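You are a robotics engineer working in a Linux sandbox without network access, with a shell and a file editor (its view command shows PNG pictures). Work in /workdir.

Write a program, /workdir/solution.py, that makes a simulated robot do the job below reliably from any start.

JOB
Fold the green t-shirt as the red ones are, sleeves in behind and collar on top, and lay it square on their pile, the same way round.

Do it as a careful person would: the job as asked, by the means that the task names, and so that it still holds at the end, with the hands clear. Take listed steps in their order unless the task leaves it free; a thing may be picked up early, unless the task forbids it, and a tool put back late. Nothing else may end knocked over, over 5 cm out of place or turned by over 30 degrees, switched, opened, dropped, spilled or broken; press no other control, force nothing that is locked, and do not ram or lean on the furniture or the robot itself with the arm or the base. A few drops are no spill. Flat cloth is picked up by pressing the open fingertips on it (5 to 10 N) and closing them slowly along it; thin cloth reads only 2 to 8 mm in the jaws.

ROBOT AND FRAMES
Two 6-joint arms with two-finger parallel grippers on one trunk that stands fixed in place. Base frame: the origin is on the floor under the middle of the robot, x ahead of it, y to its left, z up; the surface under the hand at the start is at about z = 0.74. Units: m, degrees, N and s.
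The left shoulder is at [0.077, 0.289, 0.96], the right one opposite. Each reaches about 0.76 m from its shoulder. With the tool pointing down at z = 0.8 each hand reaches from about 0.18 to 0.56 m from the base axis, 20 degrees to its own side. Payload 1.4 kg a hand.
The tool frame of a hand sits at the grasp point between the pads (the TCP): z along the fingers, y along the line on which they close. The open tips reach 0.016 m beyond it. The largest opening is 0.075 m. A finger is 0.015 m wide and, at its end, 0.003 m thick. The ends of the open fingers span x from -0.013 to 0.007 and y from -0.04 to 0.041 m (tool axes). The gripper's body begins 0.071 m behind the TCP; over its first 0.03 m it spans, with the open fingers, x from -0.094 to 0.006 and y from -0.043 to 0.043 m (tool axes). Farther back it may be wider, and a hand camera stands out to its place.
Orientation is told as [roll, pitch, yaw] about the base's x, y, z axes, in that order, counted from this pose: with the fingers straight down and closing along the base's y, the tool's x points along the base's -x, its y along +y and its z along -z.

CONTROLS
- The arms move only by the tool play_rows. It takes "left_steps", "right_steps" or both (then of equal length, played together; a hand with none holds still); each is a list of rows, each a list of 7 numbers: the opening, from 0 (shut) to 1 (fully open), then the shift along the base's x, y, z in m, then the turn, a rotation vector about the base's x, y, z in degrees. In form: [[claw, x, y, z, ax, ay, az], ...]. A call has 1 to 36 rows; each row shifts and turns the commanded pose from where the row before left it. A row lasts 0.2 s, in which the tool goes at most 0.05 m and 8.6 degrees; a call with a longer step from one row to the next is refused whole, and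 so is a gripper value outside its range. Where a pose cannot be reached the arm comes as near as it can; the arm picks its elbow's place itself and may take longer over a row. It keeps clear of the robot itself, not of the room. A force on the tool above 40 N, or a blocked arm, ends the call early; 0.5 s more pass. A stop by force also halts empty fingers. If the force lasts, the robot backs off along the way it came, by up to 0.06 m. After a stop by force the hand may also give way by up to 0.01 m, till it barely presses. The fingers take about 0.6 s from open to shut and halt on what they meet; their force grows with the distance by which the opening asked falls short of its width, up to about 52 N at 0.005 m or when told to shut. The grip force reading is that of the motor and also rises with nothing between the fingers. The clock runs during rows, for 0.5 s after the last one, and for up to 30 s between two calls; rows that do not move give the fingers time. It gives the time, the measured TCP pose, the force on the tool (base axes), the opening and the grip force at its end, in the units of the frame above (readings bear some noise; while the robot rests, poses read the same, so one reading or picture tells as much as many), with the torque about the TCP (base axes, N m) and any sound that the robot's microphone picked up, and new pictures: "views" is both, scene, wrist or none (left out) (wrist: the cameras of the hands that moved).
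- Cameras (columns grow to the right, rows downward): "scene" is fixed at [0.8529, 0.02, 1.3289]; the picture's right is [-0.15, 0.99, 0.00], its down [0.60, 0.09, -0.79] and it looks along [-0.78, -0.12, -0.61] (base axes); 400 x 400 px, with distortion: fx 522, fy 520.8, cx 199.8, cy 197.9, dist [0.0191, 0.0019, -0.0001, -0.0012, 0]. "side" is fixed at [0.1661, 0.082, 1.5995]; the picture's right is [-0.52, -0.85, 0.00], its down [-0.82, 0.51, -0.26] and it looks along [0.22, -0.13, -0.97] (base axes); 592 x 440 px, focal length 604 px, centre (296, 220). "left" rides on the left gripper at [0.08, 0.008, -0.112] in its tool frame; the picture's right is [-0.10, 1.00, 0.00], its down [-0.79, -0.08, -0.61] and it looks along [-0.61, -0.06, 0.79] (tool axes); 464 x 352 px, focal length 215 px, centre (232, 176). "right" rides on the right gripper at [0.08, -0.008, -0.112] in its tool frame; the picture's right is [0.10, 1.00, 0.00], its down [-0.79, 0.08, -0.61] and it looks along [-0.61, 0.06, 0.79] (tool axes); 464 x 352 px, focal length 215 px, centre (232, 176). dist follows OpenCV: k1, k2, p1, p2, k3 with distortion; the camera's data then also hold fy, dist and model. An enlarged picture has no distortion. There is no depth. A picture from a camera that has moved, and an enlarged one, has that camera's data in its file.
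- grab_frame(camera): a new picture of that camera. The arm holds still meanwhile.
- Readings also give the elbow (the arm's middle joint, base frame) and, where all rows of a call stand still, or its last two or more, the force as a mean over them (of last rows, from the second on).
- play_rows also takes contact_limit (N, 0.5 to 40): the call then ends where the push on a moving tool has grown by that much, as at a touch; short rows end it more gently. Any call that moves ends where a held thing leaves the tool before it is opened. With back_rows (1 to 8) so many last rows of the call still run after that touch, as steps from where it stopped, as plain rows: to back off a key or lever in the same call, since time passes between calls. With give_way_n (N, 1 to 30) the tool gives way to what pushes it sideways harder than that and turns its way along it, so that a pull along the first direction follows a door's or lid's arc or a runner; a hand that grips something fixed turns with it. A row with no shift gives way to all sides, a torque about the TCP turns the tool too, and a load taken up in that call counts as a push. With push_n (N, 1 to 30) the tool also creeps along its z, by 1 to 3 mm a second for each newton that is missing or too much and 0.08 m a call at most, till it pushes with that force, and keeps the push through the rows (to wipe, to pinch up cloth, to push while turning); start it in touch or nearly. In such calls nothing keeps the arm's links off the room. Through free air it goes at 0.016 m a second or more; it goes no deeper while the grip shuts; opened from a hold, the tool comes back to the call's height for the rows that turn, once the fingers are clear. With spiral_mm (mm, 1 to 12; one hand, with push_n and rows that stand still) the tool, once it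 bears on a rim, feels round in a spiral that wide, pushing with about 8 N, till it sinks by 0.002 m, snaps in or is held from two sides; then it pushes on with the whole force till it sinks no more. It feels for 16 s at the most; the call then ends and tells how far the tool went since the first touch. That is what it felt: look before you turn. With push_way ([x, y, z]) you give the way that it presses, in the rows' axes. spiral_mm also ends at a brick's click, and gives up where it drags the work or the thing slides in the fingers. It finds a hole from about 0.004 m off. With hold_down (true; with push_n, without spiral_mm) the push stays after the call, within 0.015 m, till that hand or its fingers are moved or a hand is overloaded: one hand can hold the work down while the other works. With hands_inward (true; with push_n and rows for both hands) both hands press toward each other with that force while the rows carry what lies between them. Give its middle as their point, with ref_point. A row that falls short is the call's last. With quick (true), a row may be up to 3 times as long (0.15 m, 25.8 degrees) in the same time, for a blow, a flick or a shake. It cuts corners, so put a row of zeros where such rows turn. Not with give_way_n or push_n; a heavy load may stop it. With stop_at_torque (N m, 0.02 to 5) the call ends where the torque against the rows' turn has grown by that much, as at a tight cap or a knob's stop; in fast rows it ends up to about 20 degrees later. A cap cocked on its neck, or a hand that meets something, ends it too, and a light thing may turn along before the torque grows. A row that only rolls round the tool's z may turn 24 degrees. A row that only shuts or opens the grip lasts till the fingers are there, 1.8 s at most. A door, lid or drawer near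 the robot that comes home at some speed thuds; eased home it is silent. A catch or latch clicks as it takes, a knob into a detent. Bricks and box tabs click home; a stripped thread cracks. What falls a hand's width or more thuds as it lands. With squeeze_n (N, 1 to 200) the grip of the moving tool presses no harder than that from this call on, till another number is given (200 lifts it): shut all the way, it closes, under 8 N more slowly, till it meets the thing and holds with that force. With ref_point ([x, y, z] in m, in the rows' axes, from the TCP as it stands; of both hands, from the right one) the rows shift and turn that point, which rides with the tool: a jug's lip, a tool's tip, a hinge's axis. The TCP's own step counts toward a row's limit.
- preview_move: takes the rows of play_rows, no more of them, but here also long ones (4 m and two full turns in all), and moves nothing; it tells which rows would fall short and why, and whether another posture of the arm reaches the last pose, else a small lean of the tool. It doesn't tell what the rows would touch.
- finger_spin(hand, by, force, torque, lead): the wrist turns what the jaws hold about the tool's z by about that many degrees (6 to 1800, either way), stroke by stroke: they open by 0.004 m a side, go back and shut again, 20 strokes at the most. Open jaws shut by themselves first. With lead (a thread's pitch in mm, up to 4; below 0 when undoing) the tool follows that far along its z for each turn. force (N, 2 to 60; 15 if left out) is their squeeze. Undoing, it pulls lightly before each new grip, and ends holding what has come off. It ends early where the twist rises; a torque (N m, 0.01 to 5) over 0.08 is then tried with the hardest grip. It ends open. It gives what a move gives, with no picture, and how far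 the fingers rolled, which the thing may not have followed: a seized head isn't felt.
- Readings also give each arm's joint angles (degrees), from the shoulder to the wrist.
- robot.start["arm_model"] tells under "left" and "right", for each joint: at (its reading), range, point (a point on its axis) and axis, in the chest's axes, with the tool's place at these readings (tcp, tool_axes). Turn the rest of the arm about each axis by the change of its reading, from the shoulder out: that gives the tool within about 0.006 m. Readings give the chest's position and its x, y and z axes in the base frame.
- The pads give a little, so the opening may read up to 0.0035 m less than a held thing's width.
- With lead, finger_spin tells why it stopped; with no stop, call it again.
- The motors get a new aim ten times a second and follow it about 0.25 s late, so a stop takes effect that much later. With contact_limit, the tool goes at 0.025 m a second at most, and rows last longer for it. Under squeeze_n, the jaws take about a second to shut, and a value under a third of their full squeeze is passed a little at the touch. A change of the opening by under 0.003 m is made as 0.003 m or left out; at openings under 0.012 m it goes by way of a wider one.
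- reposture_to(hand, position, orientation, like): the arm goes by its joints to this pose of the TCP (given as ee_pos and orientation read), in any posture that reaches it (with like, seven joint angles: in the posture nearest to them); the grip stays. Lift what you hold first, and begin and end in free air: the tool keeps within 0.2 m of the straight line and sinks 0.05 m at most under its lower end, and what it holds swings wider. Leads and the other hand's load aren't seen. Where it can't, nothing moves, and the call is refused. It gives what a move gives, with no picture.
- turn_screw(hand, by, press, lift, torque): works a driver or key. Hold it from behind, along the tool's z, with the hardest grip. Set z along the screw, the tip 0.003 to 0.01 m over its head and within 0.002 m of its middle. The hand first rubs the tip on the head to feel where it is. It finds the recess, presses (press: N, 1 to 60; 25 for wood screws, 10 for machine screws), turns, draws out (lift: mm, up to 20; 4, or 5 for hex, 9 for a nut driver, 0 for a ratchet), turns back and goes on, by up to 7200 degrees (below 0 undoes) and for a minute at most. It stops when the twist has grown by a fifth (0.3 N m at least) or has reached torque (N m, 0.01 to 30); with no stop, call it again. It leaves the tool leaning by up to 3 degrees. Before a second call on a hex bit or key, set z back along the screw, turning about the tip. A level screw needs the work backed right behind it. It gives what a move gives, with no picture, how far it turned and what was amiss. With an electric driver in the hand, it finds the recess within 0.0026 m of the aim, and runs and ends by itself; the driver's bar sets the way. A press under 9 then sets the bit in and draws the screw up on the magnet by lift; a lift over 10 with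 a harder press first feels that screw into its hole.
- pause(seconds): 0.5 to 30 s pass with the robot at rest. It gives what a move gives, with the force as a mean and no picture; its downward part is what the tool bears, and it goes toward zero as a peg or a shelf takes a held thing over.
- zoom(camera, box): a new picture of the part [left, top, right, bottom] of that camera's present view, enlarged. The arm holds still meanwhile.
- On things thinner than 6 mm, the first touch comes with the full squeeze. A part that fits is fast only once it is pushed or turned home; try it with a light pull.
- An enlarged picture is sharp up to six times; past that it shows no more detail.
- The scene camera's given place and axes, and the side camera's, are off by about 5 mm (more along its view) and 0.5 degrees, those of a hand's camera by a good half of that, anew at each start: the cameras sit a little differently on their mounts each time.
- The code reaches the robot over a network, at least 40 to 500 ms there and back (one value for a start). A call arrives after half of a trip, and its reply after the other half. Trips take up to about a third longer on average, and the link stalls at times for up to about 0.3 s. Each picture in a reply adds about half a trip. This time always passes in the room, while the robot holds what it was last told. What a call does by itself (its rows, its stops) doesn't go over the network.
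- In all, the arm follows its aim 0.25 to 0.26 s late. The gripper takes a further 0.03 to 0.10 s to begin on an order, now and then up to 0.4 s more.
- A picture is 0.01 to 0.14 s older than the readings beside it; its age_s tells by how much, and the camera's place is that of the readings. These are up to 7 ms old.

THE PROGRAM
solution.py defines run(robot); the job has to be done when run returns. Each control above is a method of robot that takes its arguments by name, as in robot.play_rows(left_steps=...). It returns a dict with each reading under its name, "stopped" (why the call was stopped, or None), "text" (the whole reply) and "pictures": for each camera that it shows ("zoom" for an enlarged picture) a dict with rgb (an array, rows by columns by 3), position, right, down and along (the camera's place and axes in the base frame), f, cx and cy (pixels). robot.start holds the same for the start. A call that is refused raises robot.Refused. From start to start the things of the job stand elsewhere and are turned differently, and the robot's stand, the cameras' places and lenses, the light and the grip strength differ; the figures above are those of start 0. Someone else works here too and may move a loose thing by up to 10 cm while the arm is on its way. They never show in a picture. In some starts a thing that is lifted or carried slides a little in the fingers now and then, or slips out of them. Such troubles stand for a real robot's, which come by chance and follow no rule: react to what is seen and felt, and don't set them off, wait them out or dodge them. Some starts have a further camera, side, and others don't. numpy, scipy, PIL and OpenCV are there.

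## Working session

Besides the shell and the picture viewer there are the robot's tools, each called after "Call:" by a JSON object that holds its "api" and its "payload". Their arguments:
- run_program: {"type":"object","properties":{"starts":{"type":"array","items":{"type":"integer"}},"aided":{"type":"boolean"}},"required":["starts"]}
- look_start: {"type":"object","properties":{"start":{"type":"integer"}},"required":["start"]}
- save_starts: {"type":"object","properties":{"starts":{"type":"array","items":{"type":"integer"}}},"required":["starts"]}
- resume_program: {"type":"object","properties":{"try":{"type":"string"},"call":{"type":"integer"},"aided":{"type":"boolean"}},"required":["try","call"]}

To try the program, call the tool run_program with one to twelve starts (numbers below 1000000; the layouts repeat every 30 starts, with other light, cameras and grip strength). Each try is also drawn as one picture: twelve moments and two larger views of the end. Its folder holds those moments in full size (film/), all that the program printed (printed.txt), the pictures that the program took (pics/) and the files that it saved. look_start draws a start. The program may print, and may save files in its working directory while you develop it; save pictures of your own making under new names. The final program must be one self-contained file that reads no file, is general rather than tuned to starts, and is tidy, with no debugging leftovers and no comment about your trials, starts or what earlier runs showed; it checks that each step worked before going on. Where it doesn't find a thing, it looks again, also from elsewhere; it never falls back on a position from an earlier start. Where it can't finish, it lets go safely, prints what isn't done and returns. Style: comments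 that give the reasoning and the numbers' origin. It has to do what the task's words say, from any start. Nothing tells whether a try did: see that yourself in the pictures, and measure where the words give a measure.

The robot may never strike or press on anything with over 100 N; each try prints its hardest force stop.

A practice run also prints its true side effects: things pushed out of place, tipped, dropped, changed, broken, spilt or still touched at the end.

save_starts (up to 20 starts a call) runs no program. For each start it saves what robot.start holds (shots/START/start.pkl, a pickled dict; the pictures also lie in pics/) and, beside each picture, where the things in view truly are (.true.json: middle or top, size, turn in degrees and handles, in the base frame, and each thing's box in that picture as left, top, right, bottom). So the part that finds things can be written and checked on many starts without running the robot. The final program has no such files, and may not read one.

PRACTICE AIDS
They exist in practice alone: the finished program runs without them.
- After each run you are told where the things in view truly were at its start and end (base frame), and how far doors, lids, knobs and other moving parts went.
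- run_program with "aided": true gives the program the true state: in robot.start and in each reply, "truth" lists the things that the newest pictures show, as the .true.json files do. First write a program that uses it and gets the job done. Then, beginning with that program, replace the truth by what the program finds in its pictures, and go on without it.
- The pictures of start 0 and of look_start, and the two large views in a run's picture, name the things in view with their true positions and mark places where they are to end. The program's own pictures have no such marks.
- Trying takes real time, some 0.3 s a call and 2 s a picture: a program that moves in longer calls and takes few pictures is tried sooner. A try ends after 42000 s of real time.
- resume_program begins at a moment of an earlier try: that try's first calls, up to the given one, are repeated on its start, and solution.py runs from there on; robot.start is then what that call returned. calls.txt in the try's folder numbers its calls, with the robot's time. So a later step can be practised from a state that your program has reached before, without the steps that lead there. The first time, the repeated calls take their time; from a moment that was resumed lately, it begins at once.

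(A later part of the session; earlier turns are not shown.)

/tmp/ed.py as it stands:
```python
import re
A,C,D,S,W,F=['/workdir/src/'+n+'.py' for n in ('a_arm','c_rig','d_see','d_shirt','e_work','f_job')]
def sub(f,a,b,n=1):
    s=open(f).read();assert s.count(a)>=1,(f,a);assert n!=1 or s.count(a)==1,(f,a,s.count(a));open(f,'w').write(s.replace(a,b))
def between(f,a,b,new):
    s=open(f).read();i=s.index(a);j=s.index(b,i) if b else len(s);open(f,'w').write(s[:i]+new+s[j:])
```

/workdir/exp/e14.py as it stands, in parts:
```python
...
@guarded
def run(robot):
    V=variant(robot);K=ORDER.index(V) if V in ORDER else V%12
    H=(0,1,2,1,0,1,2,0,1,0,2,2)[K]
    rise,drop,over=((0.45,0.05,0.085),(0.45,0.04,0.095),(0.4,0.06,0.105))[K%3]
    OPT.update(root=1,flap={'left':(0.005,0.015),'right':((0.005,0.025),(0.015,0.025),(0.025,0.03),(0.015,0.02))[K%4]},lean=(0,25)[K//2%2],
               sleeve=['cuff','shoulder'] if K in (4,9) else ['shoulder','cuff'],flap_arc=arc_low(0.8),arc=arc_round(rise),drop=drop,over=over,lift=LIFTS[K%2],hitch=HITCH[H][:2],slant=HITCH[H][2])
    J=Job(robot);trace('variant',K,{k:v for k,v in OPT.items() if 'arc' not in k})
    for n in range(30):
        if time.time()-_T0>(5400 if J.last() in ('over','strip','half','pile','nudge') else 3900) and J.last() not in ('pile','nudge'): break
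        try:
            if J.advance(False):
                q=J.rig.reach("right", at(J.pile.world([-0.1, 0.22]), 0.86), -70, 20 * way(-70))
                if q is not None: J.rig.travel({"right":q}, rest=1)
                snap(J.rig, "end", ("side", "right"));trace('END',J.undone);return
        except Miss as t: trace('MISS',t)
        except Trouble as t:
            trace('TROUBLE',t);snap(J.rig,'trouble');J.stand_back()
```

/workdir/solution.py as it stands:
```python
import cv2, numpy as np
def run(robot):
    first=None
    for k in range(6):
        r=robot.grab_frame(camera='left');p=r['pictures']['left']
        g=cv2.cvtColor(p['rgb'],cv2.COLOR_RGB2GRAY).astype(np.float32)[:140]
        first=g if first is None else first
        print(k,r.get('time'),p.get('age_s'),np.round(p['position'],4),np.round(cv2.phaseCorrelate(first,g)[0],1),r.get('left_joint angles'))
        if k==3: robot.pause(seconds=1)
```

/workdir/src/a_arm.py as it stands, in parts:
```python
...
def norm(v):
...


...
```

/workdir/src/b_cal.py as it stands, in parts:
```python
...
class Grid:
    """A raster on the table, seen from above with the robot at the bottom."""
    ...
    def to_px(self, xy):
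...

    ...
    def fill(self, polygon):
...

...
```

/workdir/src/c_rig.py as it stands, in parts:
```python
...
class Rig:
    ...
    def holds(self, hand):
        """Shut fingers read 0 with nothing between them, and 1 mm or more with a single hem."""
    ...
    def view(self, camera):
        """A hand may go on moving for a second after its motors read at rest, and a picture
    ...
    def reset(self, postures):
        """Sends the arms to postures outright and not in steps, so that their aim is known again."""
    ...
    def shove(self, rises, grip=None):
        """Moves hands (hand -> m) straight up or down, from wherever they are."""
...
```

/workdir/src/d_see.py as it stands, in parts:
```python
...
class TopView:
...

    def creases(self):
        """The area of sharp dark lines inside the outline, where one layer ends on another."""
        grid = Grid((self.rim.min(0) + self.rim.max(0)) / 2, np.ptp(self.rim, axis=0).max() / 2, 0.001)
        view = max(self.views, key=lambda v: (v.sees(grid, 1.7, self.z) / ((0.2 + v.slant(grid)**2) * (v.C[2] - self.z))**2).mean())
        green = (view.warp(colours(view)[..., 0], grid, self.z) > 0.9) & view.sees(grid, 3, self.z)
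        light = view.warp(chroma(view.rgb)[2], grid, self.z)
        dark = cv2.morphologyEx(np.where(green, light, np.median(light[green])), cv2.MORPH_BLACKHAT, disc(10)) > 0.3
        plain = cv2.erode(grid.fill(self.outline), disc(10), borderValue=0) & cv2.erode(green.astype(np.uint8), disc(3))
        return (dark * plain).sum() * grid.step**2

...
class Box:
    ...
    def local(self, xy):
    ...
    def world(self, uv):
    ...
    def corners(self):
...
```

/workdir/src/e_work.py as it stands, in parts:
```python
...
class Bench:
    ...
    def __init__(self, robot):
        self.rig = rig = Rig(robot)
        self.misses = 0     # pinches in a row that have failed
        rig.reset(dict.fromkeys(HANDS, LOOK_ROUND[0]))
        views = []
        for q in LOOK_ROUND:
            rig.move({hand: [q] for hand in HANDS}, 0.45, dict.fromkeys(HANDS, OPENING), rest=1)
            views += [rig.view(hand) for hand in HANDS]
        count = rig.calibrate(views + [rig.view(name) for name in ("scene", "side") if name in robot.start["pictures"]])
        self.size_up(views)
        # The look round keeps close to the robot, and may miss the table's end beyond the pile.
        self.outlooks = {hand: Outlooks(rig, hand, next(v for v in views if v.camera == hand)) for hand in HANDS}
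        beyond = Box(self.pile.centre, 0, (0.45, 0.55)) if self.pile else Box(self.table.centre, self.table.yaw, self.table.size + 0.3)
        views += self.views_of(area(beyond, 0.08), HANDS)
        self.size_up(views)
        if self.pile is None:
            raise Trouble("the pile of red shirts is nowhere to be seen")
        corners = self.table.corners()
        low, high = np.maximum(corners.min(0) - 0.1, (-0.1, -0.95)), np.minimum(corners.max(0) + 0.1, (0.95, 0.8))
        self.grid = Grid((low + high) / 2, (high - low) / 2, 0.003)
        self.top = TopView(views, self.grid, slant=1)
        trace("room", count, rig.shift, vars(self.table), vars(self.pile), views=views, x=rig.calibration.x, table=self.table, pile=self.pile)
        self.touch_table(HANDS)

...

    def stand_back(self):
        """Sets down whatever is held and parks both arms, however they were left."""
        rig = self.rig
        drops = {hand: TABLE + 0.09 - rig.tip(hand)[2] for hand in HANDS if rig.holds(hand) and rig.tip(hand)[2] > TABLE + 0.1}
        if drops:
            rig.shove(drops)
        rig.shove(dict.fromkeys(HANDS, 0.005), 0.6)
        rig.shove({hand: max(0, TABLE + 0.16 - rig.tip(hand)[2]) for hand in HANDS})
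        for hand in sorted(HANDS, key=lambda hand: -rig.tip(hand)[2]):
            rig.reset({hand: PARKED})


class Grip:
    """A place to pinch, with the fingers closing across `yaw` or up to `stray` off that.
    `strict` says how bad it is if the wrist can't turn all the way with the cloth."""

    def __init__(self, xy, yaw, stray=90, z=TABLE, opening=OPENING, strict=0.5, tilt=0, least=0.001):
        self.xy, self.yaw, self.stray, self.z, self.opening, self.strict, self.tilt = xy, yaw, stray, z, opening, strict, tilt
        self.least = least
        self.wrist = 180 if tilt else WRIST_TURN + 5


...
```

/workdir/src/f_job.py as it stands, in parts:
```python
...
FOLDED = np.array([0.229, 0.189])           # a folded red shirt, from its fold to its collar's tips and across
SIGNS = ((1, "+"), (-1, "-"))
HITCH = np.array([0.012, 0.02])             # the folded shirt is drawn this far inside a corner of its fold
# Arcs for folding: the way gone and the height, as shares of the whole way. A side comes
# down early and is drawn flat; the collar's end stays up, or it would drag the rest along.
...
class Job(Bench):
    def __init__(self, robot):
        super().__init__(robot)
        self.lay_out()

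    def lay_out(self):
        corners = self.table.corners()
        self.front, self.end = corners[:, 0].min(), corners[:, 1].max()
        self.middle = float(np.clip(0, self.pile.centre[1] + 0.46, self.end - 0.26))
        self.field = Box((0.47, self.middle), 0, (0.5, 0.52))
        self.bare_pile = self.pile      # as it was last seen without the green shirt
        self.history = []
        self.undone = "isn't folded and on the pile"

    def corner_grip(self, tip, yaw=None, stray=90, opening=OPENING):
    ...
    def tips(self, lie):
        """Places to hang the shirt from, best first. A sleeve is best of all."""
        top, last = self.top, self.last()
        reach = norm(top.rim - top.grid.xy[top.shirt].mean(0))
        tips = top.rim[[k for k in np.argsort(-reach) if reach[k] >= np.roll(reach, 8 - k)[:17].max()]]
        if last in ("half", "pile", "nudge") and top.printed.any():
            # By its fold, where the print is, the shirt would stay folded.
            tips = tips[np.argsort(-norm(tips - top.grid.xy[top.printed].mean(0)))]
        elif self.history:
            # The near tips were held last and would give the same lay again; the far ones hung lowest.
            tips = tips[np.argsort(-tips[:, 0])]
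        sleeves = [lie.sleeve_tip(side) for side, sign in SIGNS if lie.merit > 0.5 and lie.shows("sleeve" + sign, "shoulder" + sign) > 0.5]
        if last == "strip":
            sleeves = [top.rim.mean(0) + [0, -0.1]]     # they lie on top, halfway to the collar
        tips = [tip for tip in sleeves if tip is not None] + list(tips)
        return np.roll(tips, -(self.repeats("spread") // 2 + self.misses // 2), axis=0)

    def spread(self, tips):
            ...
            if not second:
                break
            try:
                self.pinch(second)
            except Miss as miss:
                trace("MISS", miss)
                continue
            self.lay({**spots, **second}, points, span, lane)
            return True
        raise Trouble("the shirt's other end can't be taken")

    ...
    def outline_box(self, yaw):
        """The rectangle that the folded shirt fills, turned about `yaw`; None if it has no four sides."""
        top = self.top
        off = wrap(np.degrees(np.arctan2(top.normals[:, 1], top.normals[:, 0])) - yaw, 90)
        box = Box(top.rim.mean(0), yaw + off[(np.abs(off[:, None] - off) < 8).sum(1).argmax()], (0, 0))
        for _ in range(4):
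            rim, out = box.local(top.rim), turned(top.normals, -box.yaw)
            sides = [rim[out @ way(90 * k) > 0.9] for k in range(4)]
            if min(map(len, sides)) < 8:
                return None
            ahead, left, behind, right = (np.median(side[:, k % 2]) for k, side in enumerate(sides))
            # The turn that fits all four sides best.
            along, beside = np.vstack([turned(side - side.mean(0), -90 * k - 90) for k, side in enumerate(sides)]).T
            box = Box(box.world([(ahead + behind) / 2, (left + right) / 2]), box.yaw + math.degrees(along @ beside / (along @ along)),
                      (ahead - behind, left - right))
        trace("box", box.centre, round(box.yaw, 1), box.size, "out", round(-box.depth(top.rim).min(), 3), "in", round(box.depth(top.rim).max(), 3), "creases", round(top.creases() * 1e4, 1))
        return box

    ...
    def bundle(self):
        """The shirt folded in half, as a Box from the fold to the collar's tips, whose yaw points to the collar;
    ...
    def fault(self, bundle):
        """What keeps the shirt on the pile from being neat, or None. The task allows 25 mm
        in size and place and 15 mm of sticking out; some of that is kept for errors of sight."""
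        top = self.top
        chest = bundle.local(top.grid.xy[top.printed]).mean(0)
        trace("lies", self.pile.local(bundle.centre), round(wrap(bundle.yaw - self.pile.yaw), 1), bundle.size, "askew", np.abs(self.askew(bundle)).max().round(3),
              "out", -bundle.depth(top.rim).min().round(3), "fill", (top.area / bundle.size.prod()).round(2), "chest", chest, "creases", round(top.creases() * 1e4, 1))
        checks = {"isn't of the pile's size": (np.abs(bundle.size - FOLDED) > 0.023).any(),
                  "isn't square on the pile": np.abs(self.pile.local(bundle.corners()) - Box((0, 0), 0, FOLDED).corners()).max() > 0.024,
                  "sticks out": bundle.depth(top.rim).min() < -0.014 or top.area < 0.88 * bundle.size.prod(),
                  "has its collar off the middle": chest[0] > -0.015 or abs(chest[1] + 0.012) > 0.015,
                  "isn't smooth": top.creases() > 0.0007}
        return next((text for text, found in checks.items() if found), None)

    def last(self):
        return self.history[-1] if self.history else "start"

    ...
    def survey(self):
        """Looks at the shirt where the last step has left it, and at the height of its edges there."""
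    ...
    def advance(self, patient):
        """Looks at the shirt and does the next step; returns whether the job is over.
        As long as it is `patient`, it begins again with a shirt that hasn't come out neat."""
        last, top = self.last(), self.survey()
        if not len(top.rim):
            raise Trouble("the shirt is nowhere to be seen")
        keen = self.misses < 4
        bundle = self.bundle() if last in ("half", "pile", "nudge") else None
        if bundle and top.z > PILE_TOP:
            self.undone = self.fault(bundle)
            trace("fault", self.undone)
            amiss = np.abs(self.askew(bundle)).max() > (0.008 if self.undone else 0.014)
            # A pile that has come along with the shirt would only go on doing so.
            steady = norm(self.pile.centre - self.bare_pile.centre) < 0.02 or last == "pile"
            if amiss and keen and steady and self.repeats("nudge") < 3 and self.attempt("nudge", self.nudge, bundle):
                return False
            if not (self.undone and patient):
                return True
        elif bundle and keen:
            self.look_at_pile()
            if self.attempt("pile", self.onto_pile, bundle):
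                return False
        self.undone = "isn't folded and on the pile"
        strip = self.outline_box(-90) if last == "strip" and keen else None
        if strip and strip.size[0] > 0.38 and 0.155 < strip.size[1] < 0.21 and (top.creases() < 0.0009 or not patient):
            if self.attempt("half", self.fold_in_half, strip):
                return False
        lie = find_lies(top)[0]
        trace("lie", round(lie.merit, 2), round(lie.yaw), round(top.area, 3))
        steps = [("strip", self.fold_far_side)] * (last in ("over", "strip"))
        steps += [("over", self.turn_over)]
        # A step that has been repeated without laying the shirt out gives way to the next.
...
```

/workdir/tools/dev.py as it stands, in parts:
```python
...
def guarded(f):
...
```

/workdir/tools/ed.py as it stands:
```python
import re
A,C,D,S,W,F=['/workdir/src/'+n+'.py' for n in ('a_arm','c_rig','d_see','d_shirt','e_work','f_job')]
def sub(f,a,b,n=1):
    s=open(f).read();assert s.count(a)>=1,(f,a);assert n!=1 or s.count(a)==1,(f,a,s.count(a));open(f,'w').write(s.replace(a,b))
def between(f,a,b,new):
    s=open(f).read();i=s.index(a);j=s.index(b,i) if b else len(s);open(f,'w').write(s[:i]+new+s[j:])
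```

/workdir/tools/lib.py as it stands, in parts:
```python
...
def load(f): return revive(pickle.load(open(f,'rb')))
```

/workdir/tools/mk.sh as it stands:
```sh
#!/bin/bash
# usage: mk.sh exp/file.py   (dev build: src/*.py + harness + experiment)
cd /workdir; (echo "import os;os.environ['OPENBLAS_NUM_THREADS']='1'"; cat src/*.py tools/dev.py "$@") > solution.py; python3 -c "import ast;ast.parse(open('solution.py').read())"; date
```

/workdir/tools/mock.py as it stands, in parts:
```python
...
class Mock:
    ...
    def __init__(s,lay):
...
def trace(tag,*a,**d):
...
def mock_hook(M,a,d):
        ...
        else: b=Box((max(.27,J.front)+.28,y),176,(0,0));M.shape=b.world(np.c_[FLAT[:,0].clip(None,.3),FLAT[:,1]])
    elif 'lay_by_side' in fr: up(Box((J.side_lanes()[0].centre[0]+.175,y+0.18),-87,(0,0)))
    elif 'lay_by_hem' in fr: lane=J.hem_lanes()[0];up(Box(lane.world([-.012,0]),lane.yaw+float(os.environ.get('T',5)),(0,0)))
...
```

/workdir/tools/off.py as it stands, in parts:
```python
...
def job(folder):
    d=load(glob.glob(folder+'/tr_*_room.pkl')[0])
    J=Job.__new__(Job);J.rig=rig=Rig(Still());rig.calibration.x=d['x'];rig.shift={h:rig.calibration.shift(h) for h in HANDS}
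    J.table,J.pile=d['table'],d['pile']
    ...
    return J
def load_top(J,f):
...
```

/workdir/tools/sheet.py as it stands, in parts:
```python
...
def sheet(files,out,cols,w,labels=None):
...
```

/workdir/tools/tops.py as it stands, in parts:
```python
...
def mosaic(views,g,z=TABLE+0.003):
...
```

View /workdir/v/a.png

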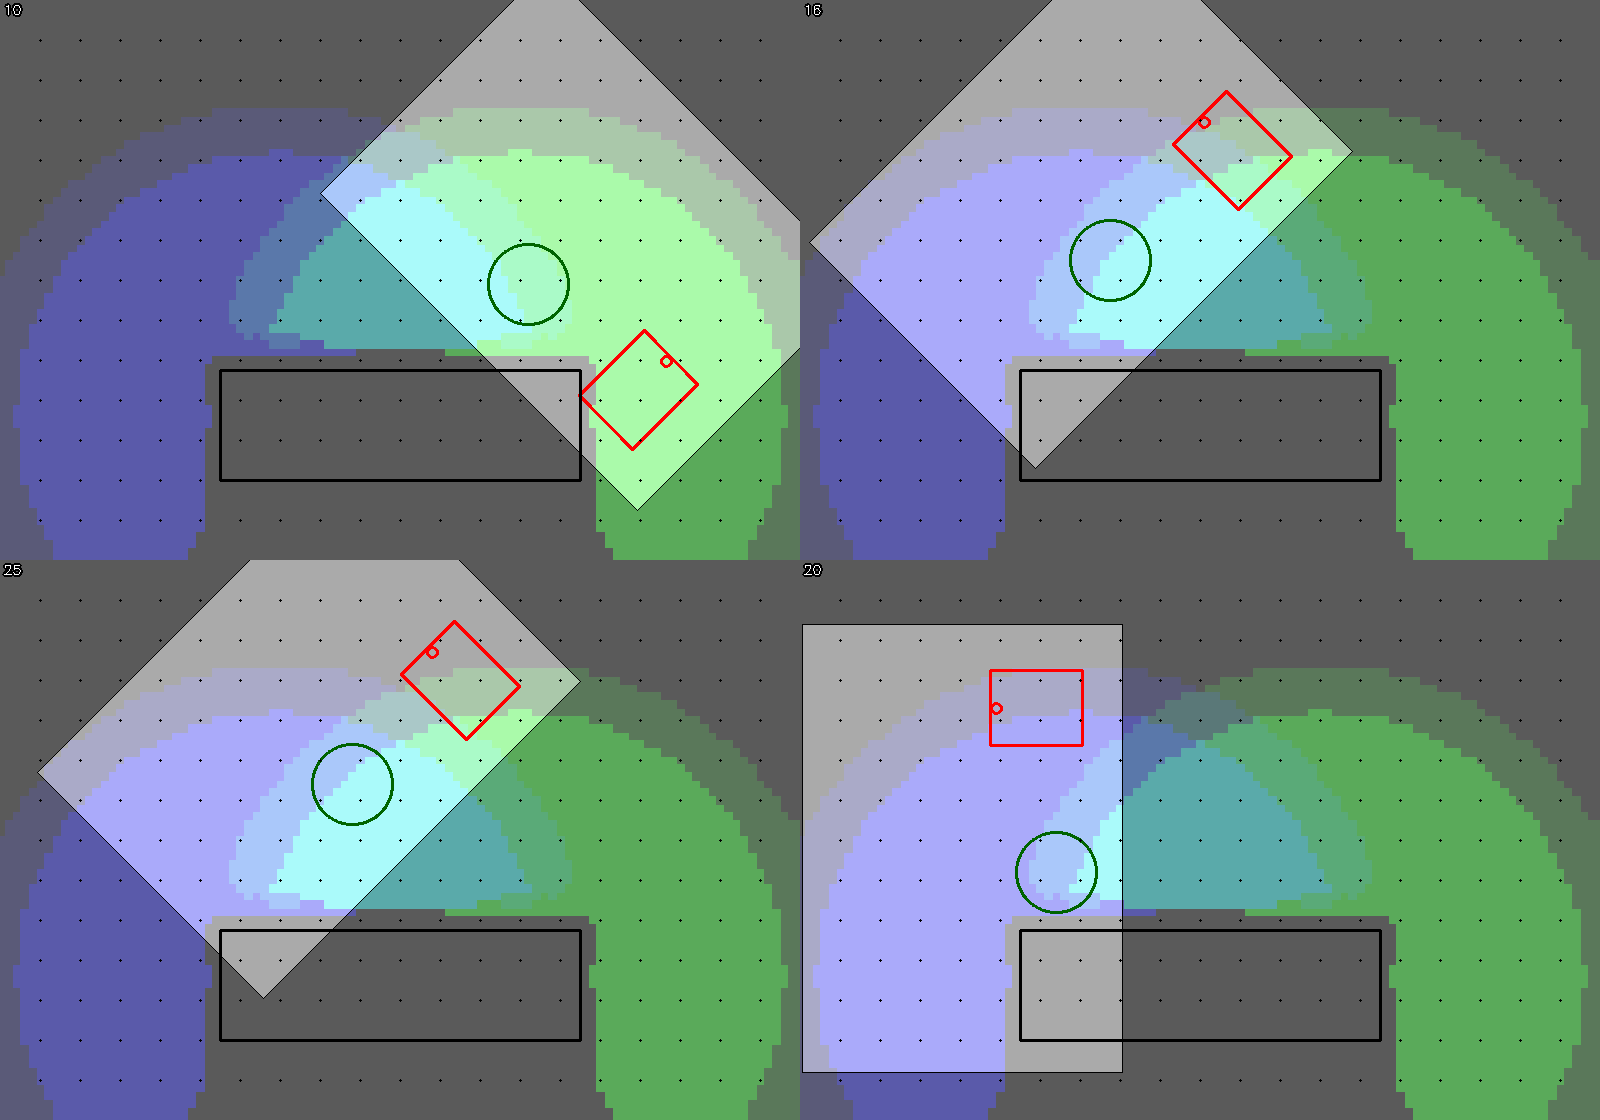

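```bash
cd /workdir
cat > /tmp/p3.py <<'E'
exec(open('/workdir/tools/ed.py').read())
sub(W,'''        self.rig = rig = Rig(robot)
        self.misses = 0     # pinches in a row that have failed
        rig.reset(''','''        self.rig = Rig(robot)
        self.misses = 0     # pinches in a row that have failed

    def look_round(self):
        """Calibrates the arms and finds the table, the pile and the shirt."""
        rig = self.rig
        rig.reset(''')
sub(F,'''        super().__init__(robot)
        self.lay_out()

    def lay_out(self):
        corners''','''        super().__init__(robot)
        self.history = []       # the steps done so far
        self.undone = UNFOLDED  # what is still wrong with the shirt, or None

    def lay_out(self):
        """Chooses the ground for the work: before the robot, but clear of the pile and the table's end."""
        self.look_round()
        corners''')
sub(F,'''        self.history = []
        self.undone = "isn't folded and on the pile"
''','''        return True
''')
sub(F,'''        self.undone = "isn't folded and on the pile"
''','''        self.undone = UNFOLDED
''')
sub(F,'''SIGNS = ((1, "+"), (-1, "-"))
''','''SIGNS = ((1, "+"), (-1, "-"))
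UNFOLDED = "isn't folded and on the pile"
''')
sub(F,'''        return self.history[-1] if self.history else "start"''','''        return self.history[-1]''')
sub(F,'''        elif self.history:
''','''        elif last != "start":
''')
sub(F,'''        self.bare_pile = self.pile      # as it was last seen without the green shirt
        return True
''','''        self.bare_pile = self.pile      # as it was last seen without the green shirt
        self.history.append("start")
''')
sub(F,'''        last, top = self.last(), self.survey()
''','''        if not self.history:
            self.lay_out()
        last, before, top = self.last(), self.pile, self.survey()
''')
sub(F,'''steady = norm(self.pile.centre - self.bare_pile.centre) < 0.02 or last == "pile"''','''steady = last == "pile" or norm(self.pile.centre - before.centre) < 0.012''')
open(F,'a').write('''

def run(robot):
    """Folding takes eight steps if all goes well. Up to the 30th a poor result is
    begun again, which leaves 15 to bring the last attempt onto the pile."""
    job, troubles = Job(robot), []
    for step in range(45):
        if overdue(job): break  # DEV
        try:
            if job.advance(patient=step < 30):
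                break
            troubles = []
        except Miss as miss:
            trace("MISS", miss)
            continue
        except (Trouble, robot.Refused) as trouble:
            trace("TROUBLE", trouble)
            troubles.append(trouble)
            if len(troubles) == 4:
                break
            job.stand_back()
    job.stand_back()
    trace("END", job.undone)
    if job.undone:
        print(f"Not done: the green shirt {job.undone}.", *(f"In the end, {trouble}." for trouble in troubles[-1:]))
''')
between(W,'''    def stand_back(self):''','''class Grip:''','''    def stand_back(self):
        """Sets down whatever is held and parks both arms, however they were left.
        A move that is refused doesn't keep the others from being made."""
        rig = self.rig
        drops = {hand: min(0, TABLE + 0.09 - rig.tip(hand)[2]) for hand in HANDS if rig.holds(hand)}
        with suppress(rig.robot.Refused):
            if drops:
                rig.shove(drops)
        with suppress(rig.robot.Refused):
            rig.shove(dict.fromkeys(HANDS, 0.005), 0.6)
            rig.shove({hand: max(0, TABLE + 0.16 - rig.tip(hand)[2]) for hand in HANDS})
        for hand in sorted(HANDS, key=lambda hand: -rig.tip(hand)[2]):
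            with suppress(rig.robot.Refused):
                rig.reset({hand: PARKED})


''')
sub(A,'import re\n','import re\nfrom contextlib import suppress\n')
E
python3 /tmp/p3.py
cat > exp/e15.py <<'E'
def overdue(job):
    last=job.history[-1] if job.history else ''
    return time.time()-_T0>(6600 if last in ('over','strip','half') else 4500) and last not in ('pile','nudge') or time.time()-_T0>7500
_run=run
run=guarded(_run)
E
sed -i "s/J.side_lanes()\[0\].centre\[0\]+.175/J.side_lanes()[0].centre[0]+.175/" tools/mock.py
tools/mk.sh exp/e15.py; for l in 0 2; do V=1 timeout 500 python3 tools/mock.py $l 2>&1 | tail -5; grep -E '# (after|TROUBLE|MISS|no plan|END|fault)|Trace|Error' /tmp/mock/log.txt | awk '{printf "%s ", $2} END {print ""}'; done
```

```text
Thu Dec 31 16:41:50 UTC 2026
EXC NameError("name 'robot' is not defined")
time 23.199999999999996 calls 72 cpu 0.829097242
(most name 
EXC NameError("name 'robot' is not defined")
time 23.199999999999996 calls 72 cpu 0.799265992
(most name 
```

```bash
cd /workdir; sed -i 's/if name in robot.start\["pictures"\]/if name in rig.robot.start["pictures"]/' src/e_work.py; tools/mk.sh exp/e15.py; for l in 0 2 9 27; do V=1 timeout 140 python3 tools/mock.py $l 2>&1 | tail -5; grep -E '# (after|TROUBLE|MISS|no plan|END|fault)|Trace|Error' /tmp/mock/log.txt | awk '{printf "%s ", $2} END {print ""}'; done
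```

```text
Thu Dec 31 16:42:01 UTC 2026
Not done: the green shirt isn't of the pile's size.
time 761.2000000000002 calls 700 cpu 34.473716563
after_start after_spread after_hem after_side after_over no after_strip after_half after_pile fault after_spread after_hem after_side after_over no after_strip after_half after_pile fault after_spread after_hem after_side after_over no after_strip after_half after_pile fault after_spread after_hem after_side after_over no after_strip after_half after_pile fault after_spread after_hem after_side after_over no after_strip after_half after_pile fault END 
Not done: the green shirt isn't of the pile's size.
time 752.0000000000005 calls 738 cpu 31.627803709
after_start after_spread after_hem after_side after_over after_strip after_half after_pile fault MISS after_pile fault after_spread after_hem after_side after_over after_strip after_half after_pile fault after_spread after_hem after_side after_over after_strip after_half after_pile fault after_spread after_hem after_side after_over after_strip after_half after_pile fault after_spread after_hem after_side after_over after_strip after_half after_pile fault END 
Not done: the green shirt isn't of the pile's size.
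time 758.0000000000002 calls 745 cpu 37.863869185
after_start after_spread after_hem after_side after_over after_strip after_half after_pile fault after_spread after_hem after_side after_over after_strip after_half after_pile fault after_spread after_hem after_side after_over after_strip after_half after_pile fault after_spread after_hem after_side after_over after_strip after_half after_pile fault after_spread after_hem after_side after_over after_strip after_half after_pile fault END 
Not done: the green shirt isn't of the pile's size.
time 620.0000000000006 calls 592 cpu 32.903831943
after_start after_spread after_hem after_side after_over after_strip after_half after_pile fault MISS after_pile fault after_spread after_hem after_side after_over after_strip after_half after_pile fault MISS after_pile fault after_spread after_hem after_side after_over after_strip after_half after_pile fault MISS after_pile fault after_spread after_hem after_side after_over after_strip after_half after_pile fault END 
```

```bash
cd /workdir; cat > /tmp/p4.py <<'E'
exec(open('/workdir/tools/ed.py').read())
sub(F,'''            troubles.append(trouble)
            if len(troubles) == 4:
                break
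            job.stand_back()
    job.stand_back()
''','''            troubles.append(trouble)
            job.stand_back()
            if len(troubles) == 4:
                break
''')
E
python3 /tmp/p4.py; cat tools/first.py; python3 tools/sheet.py v/a.png 4 480 $(for s in 1 56 5 49 48 34 38 39; do ls runs/021_start$s/s_*end_right.jpg; done)
```

```text
# usage: first.py RUN width tags(comma; tag or tag:index) start... : one column per start
exec(open('/workdir/tools/tops.py').read().split("if __name__")[0])
ims=[];names=[];starts=sys.argv[4:]
for tag in sys.argv[3].split(','):
    tag,_,k=tag.partition(':');k=int(k or 0)
    for s in starts:
        fs=sorted(glob.glob(f'/workdir/runs/{sys.argv[1]}_start{s}/tr_*_after_{tag}.pkl'))
        half={'half':(0.15,0.15),'pile':(0.16,0.15),'nudge':(0.16,0.15),'strip':(0.13,0.24)}.get(tag,(0.25,0.27))
        if -len(fs)<=k<len(fs): im=draw(fs[k],None,half,0.0012);names.append(fs[k].split('start')[1].replace('tr_','').replace('after_','')[:-4])
        else: im=np.zeros((int(half[0]*2/0.0012),int(half[1]*2/0.0012),3),np.uint8);names.append('')
        w=int(sys.argv[2]);im=cv2.resize(im,(w,int(w*half[0]/half[1])),interpolation=cv2.INTER_AREA)
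        cv2.putText(im,names[-1],(2,12),0,0.42,(0,0,0),3);cv2.putText(im,names[-1],(2,12),0,0.42,(255,255,255),1);ims.append(im)
n=len(starts)
cv2.imwrite('/workdir/v/a.png',np.vstack([np.hstack(ims[k:k+n]) for k in range(0,len(ims),n)]))
```

View /workdir/v/a.png

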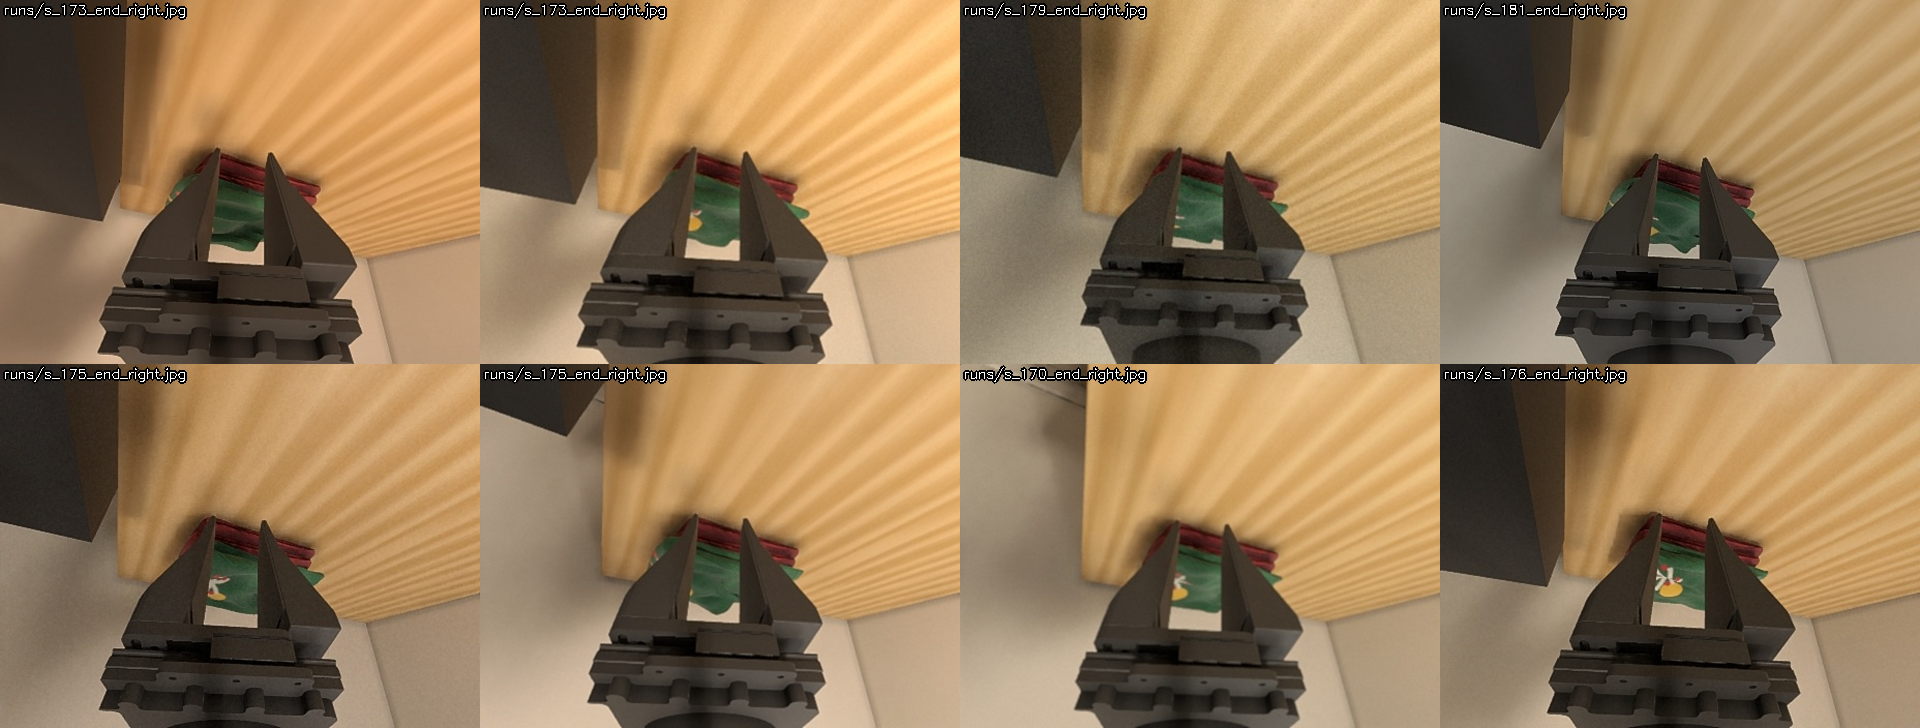

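```bash
cd /workdir; cat > tools/ends.py <<'E'
# usage: ends.py RUN cols width start... : last view on the pile of each try, with the pile's outline
exec(open('/workdir/tools/tops.py').read().split("if __name__")[0])
ims=[];names=[]
for s in sys.argv[4:]:
    s,_,k=s.partition(':')
    fs=sorted(glob.glob(f'/workdir/runs/{sys.argv[1]}_start{s}/tr_*_after_pile.pkl')+glob.glob(f'/workdir/runs/{sys.argv[1]}_start{s}/tr_*_after_nudge.pkl'))
    if not fs: continue
    f=fs[int(k or -1)];d=load(f);c=d['lines'][0][:4].mean(0);g=Grid(c,(0.15,0.135),0.0006)
    im=mosaic(d['views'],g,d['z']);im=np.clip((im/255.)**0.75*270,0,255).astype(np.uint8)
    for p in d['lines'][0][:4]: cv2.drawMarker(im,tuple(np.round(g.to_px(p)).astype(int).tolist()),(0,255,255),0,12,1)
    ims.append(im);names.append(f.split('start')[1].replace('tr_','').replace('after_','')[:-4])
sheet(ims,'/workdir/v/a.png',int(sys.argv[2]),int(sys.argv[3]),names)
E
python3 tools/ends.py 021 5 380 1 56 5 49 48 34 38 39 47 27:0
```

```text
(no output)
```

View /workdir/v/a.png

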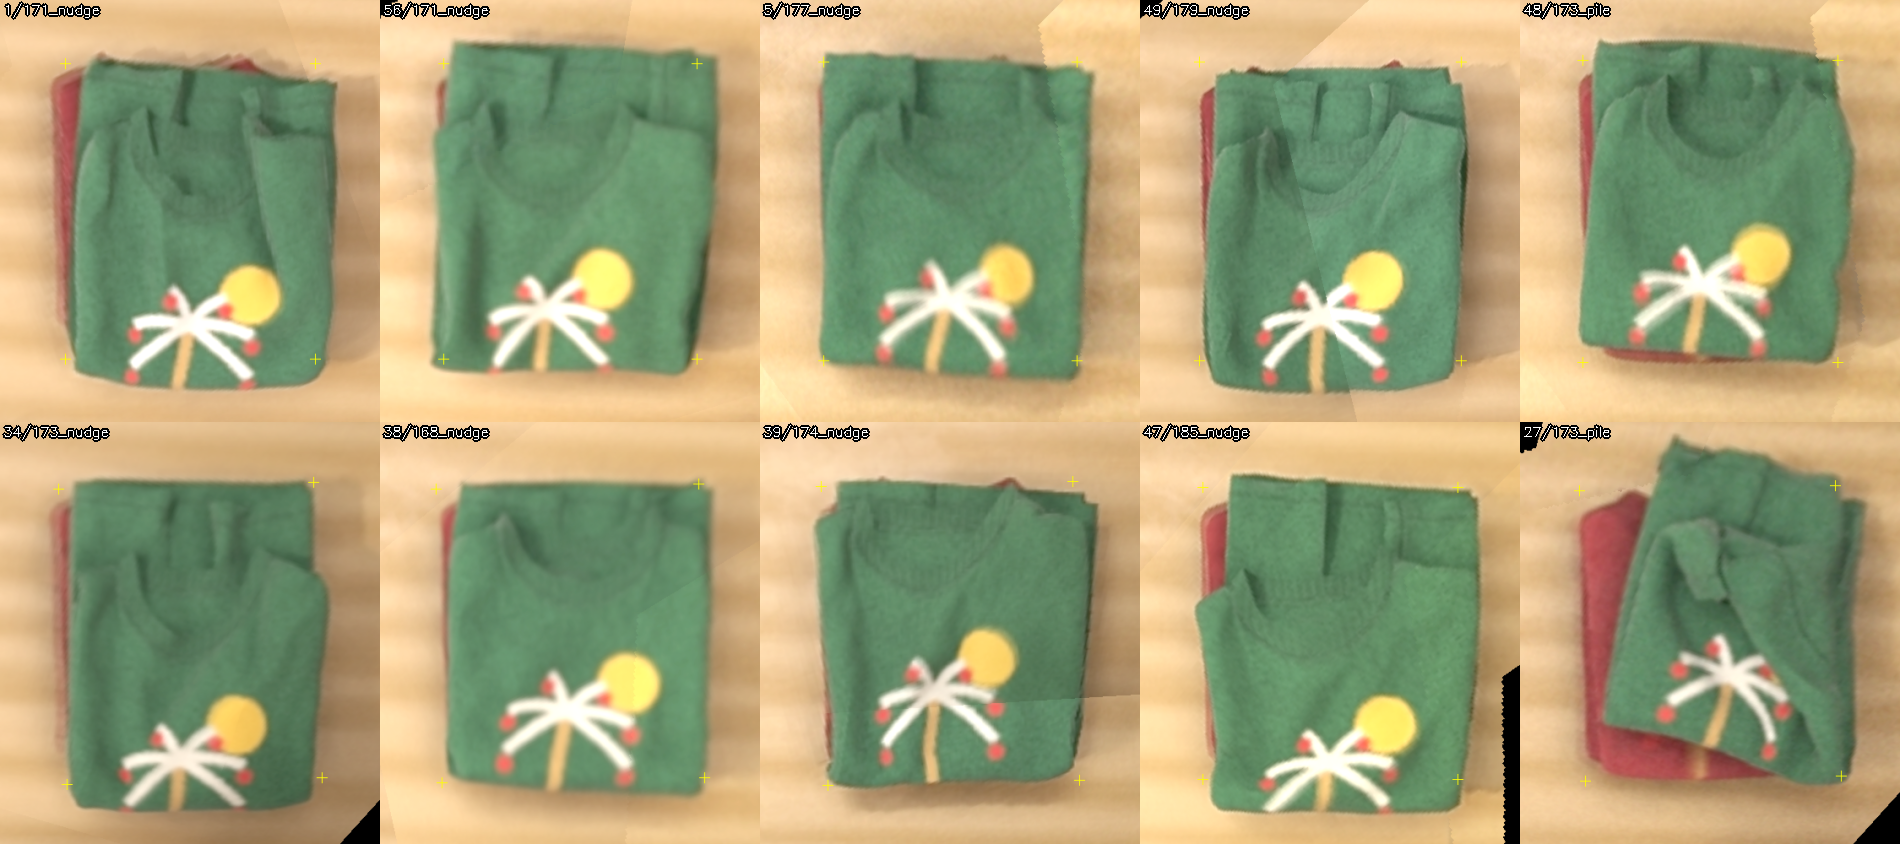

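```bash
cd /workdir; cat > /tmp/p5.py <<'E'
exec(open('/workdir/tools/ed.py').read())
sub(D,'''    def creases(self):
        """The area of sharp dark lines inside the outline, where one layer ends on another."""''','''    def creases(self, box):
        """The area of sharp dark lines inside the outline and the box, where one layer ends on another."""''')
sub(D,'''return (dark * plain).sum() * grid.step**2''','''return (dark * plain * grid.fill(box.corners())).sum() * grid.step**2''')
sub(F,''', "creases", round(top.creases() * 1e4, 1))
        return box''',''', "creases", round(top.creases(box) * 1e4, 1))
        return box''')
sub(F,'''(top.creases() < 0.0009 or not patient)''','''(top.creases(strip) < 0.0009 or not patient)''')
E
python3 /tmp/p5.py; sed -i "s/^    J=Job.__new__(Job);J.rig=rig=Rig(Still());rig.calibration.x/    J=Job(Still());J.look_round=lambda:0;rig=J.rig;rig.calibration.x/" tools/off.py; cat > /tmp/t44.py <<'E'
exec(open('/workdir/tools/off.py').read())
ims=[];names=[]
for d in sorted(glob.glob('runs/02[01]_start*')):
    fs=sorted(glob.glob(d+'/tr_*_after_pile.pkl')+glob.glob(d+'/tr_*_after_nudge.pkl'))
    if not fs: continue
    J=job(d);J.history=['pile']
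    for f in fs[:1]+fs[1:][-1:]:
        top=load_top(J,f);b=J.bundle()
        if b is None: continue
        c=[top.creases(Box(b.world([-m/2,0]),b.yaw,b.size-[m,0]))*1e4 for m in (0,.045,.06)]
        D_=load(f);g=Grid(b.centre,(0.13,0.115),0.001);im=mosaic(D_['views'],g,D_['z']);ims.append(np.clip((im/255.)**0.75*270,0,255).astype(np.uint8))
        names.append(d[6:8]+'/'+d[14:]+' %.1f %.1f %.1f'%tuple(c))
sheet(ims,'v/a.png',9,212,names)
E
python3 /tmp/t44.py
```

```text
(no output)
```

View /workdir/v/a.png

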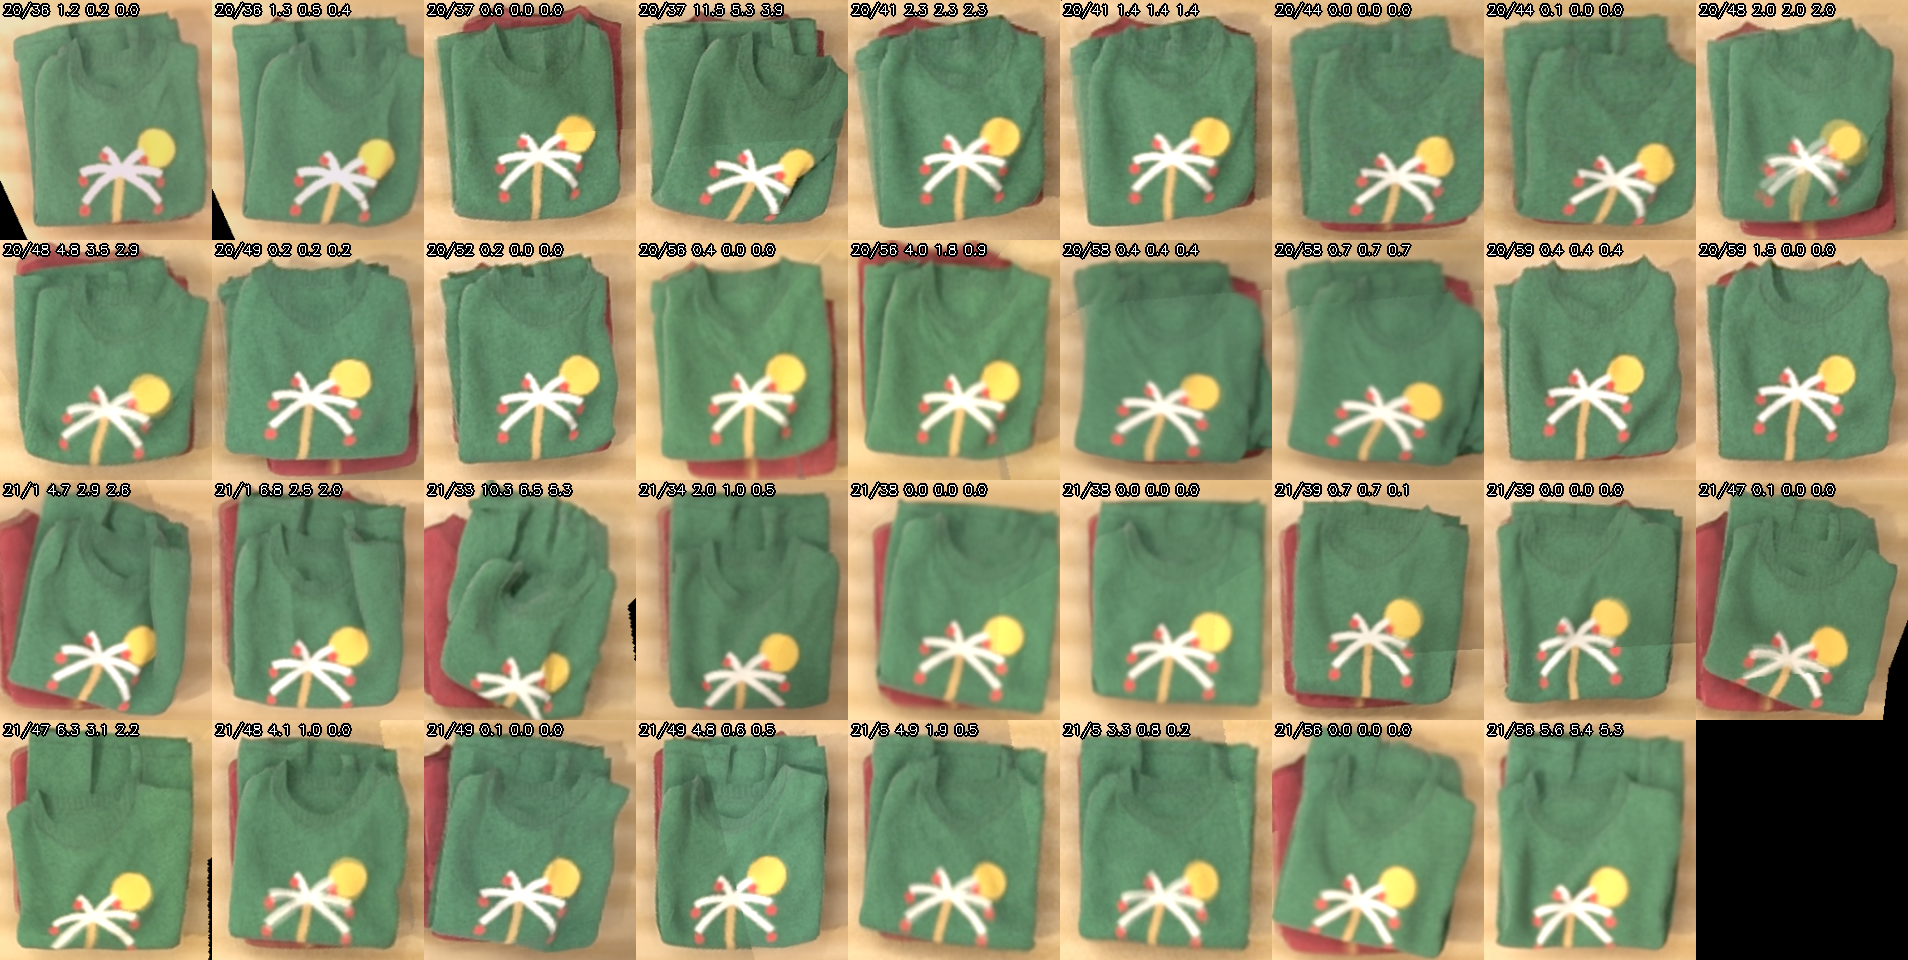

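```bash
cd /workdir; cat > /tmp/p6.py <<'E'
exec(open('/workdir/tools/ed.py').read())
sub(F,'''        chest = bundle.local(top.grid.xy[top.printed]).mean(0)
''','''        chest = bundle.local(top.grid.xy[top.printed]).mean(0)
        creases = top.creases(Box(bundle.world([-0.03, 0]), bundle.yaw, bundle.size - [0.06, 0]))     # short of the collar's own edge
''')
sub(F,'''"chest", chest, "creases", round(top.creases() * 1e4, 1))''','''"chest", chest, "creases", round(creases * 1e4, 1))''')
sub(F,'''"has its collar off the middle": chest[0] > -0.015 or abs(chest[1] + 0.012) > 0.015,''','''"has its collar out of place": (np.abs(chest - CHEST) > [0.026, 0.015]).any(),''')
sub(F,'''top.creases() > 0.0007}''','''creases > 0.00018}''')
sub(F,'''HITCH = np''','''CHEST = np.array([-0.042, -0.012])          # where its print shows, from its middle
HITCH = np''')
E
python3 /tmp/p6.py; tools/mk.sh exp/e15.py; V=1 timeout 140 python3 tools/mock.py 0 2>&1 | tail -3; mkdir -p old/src_023; cp src/* old/src_023
```

```text
Not done: the green shirt isn't of the pile's size.
time 754.8000000000001 calls 696 cpu 28.643290822
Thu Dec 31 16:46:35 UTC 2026
```

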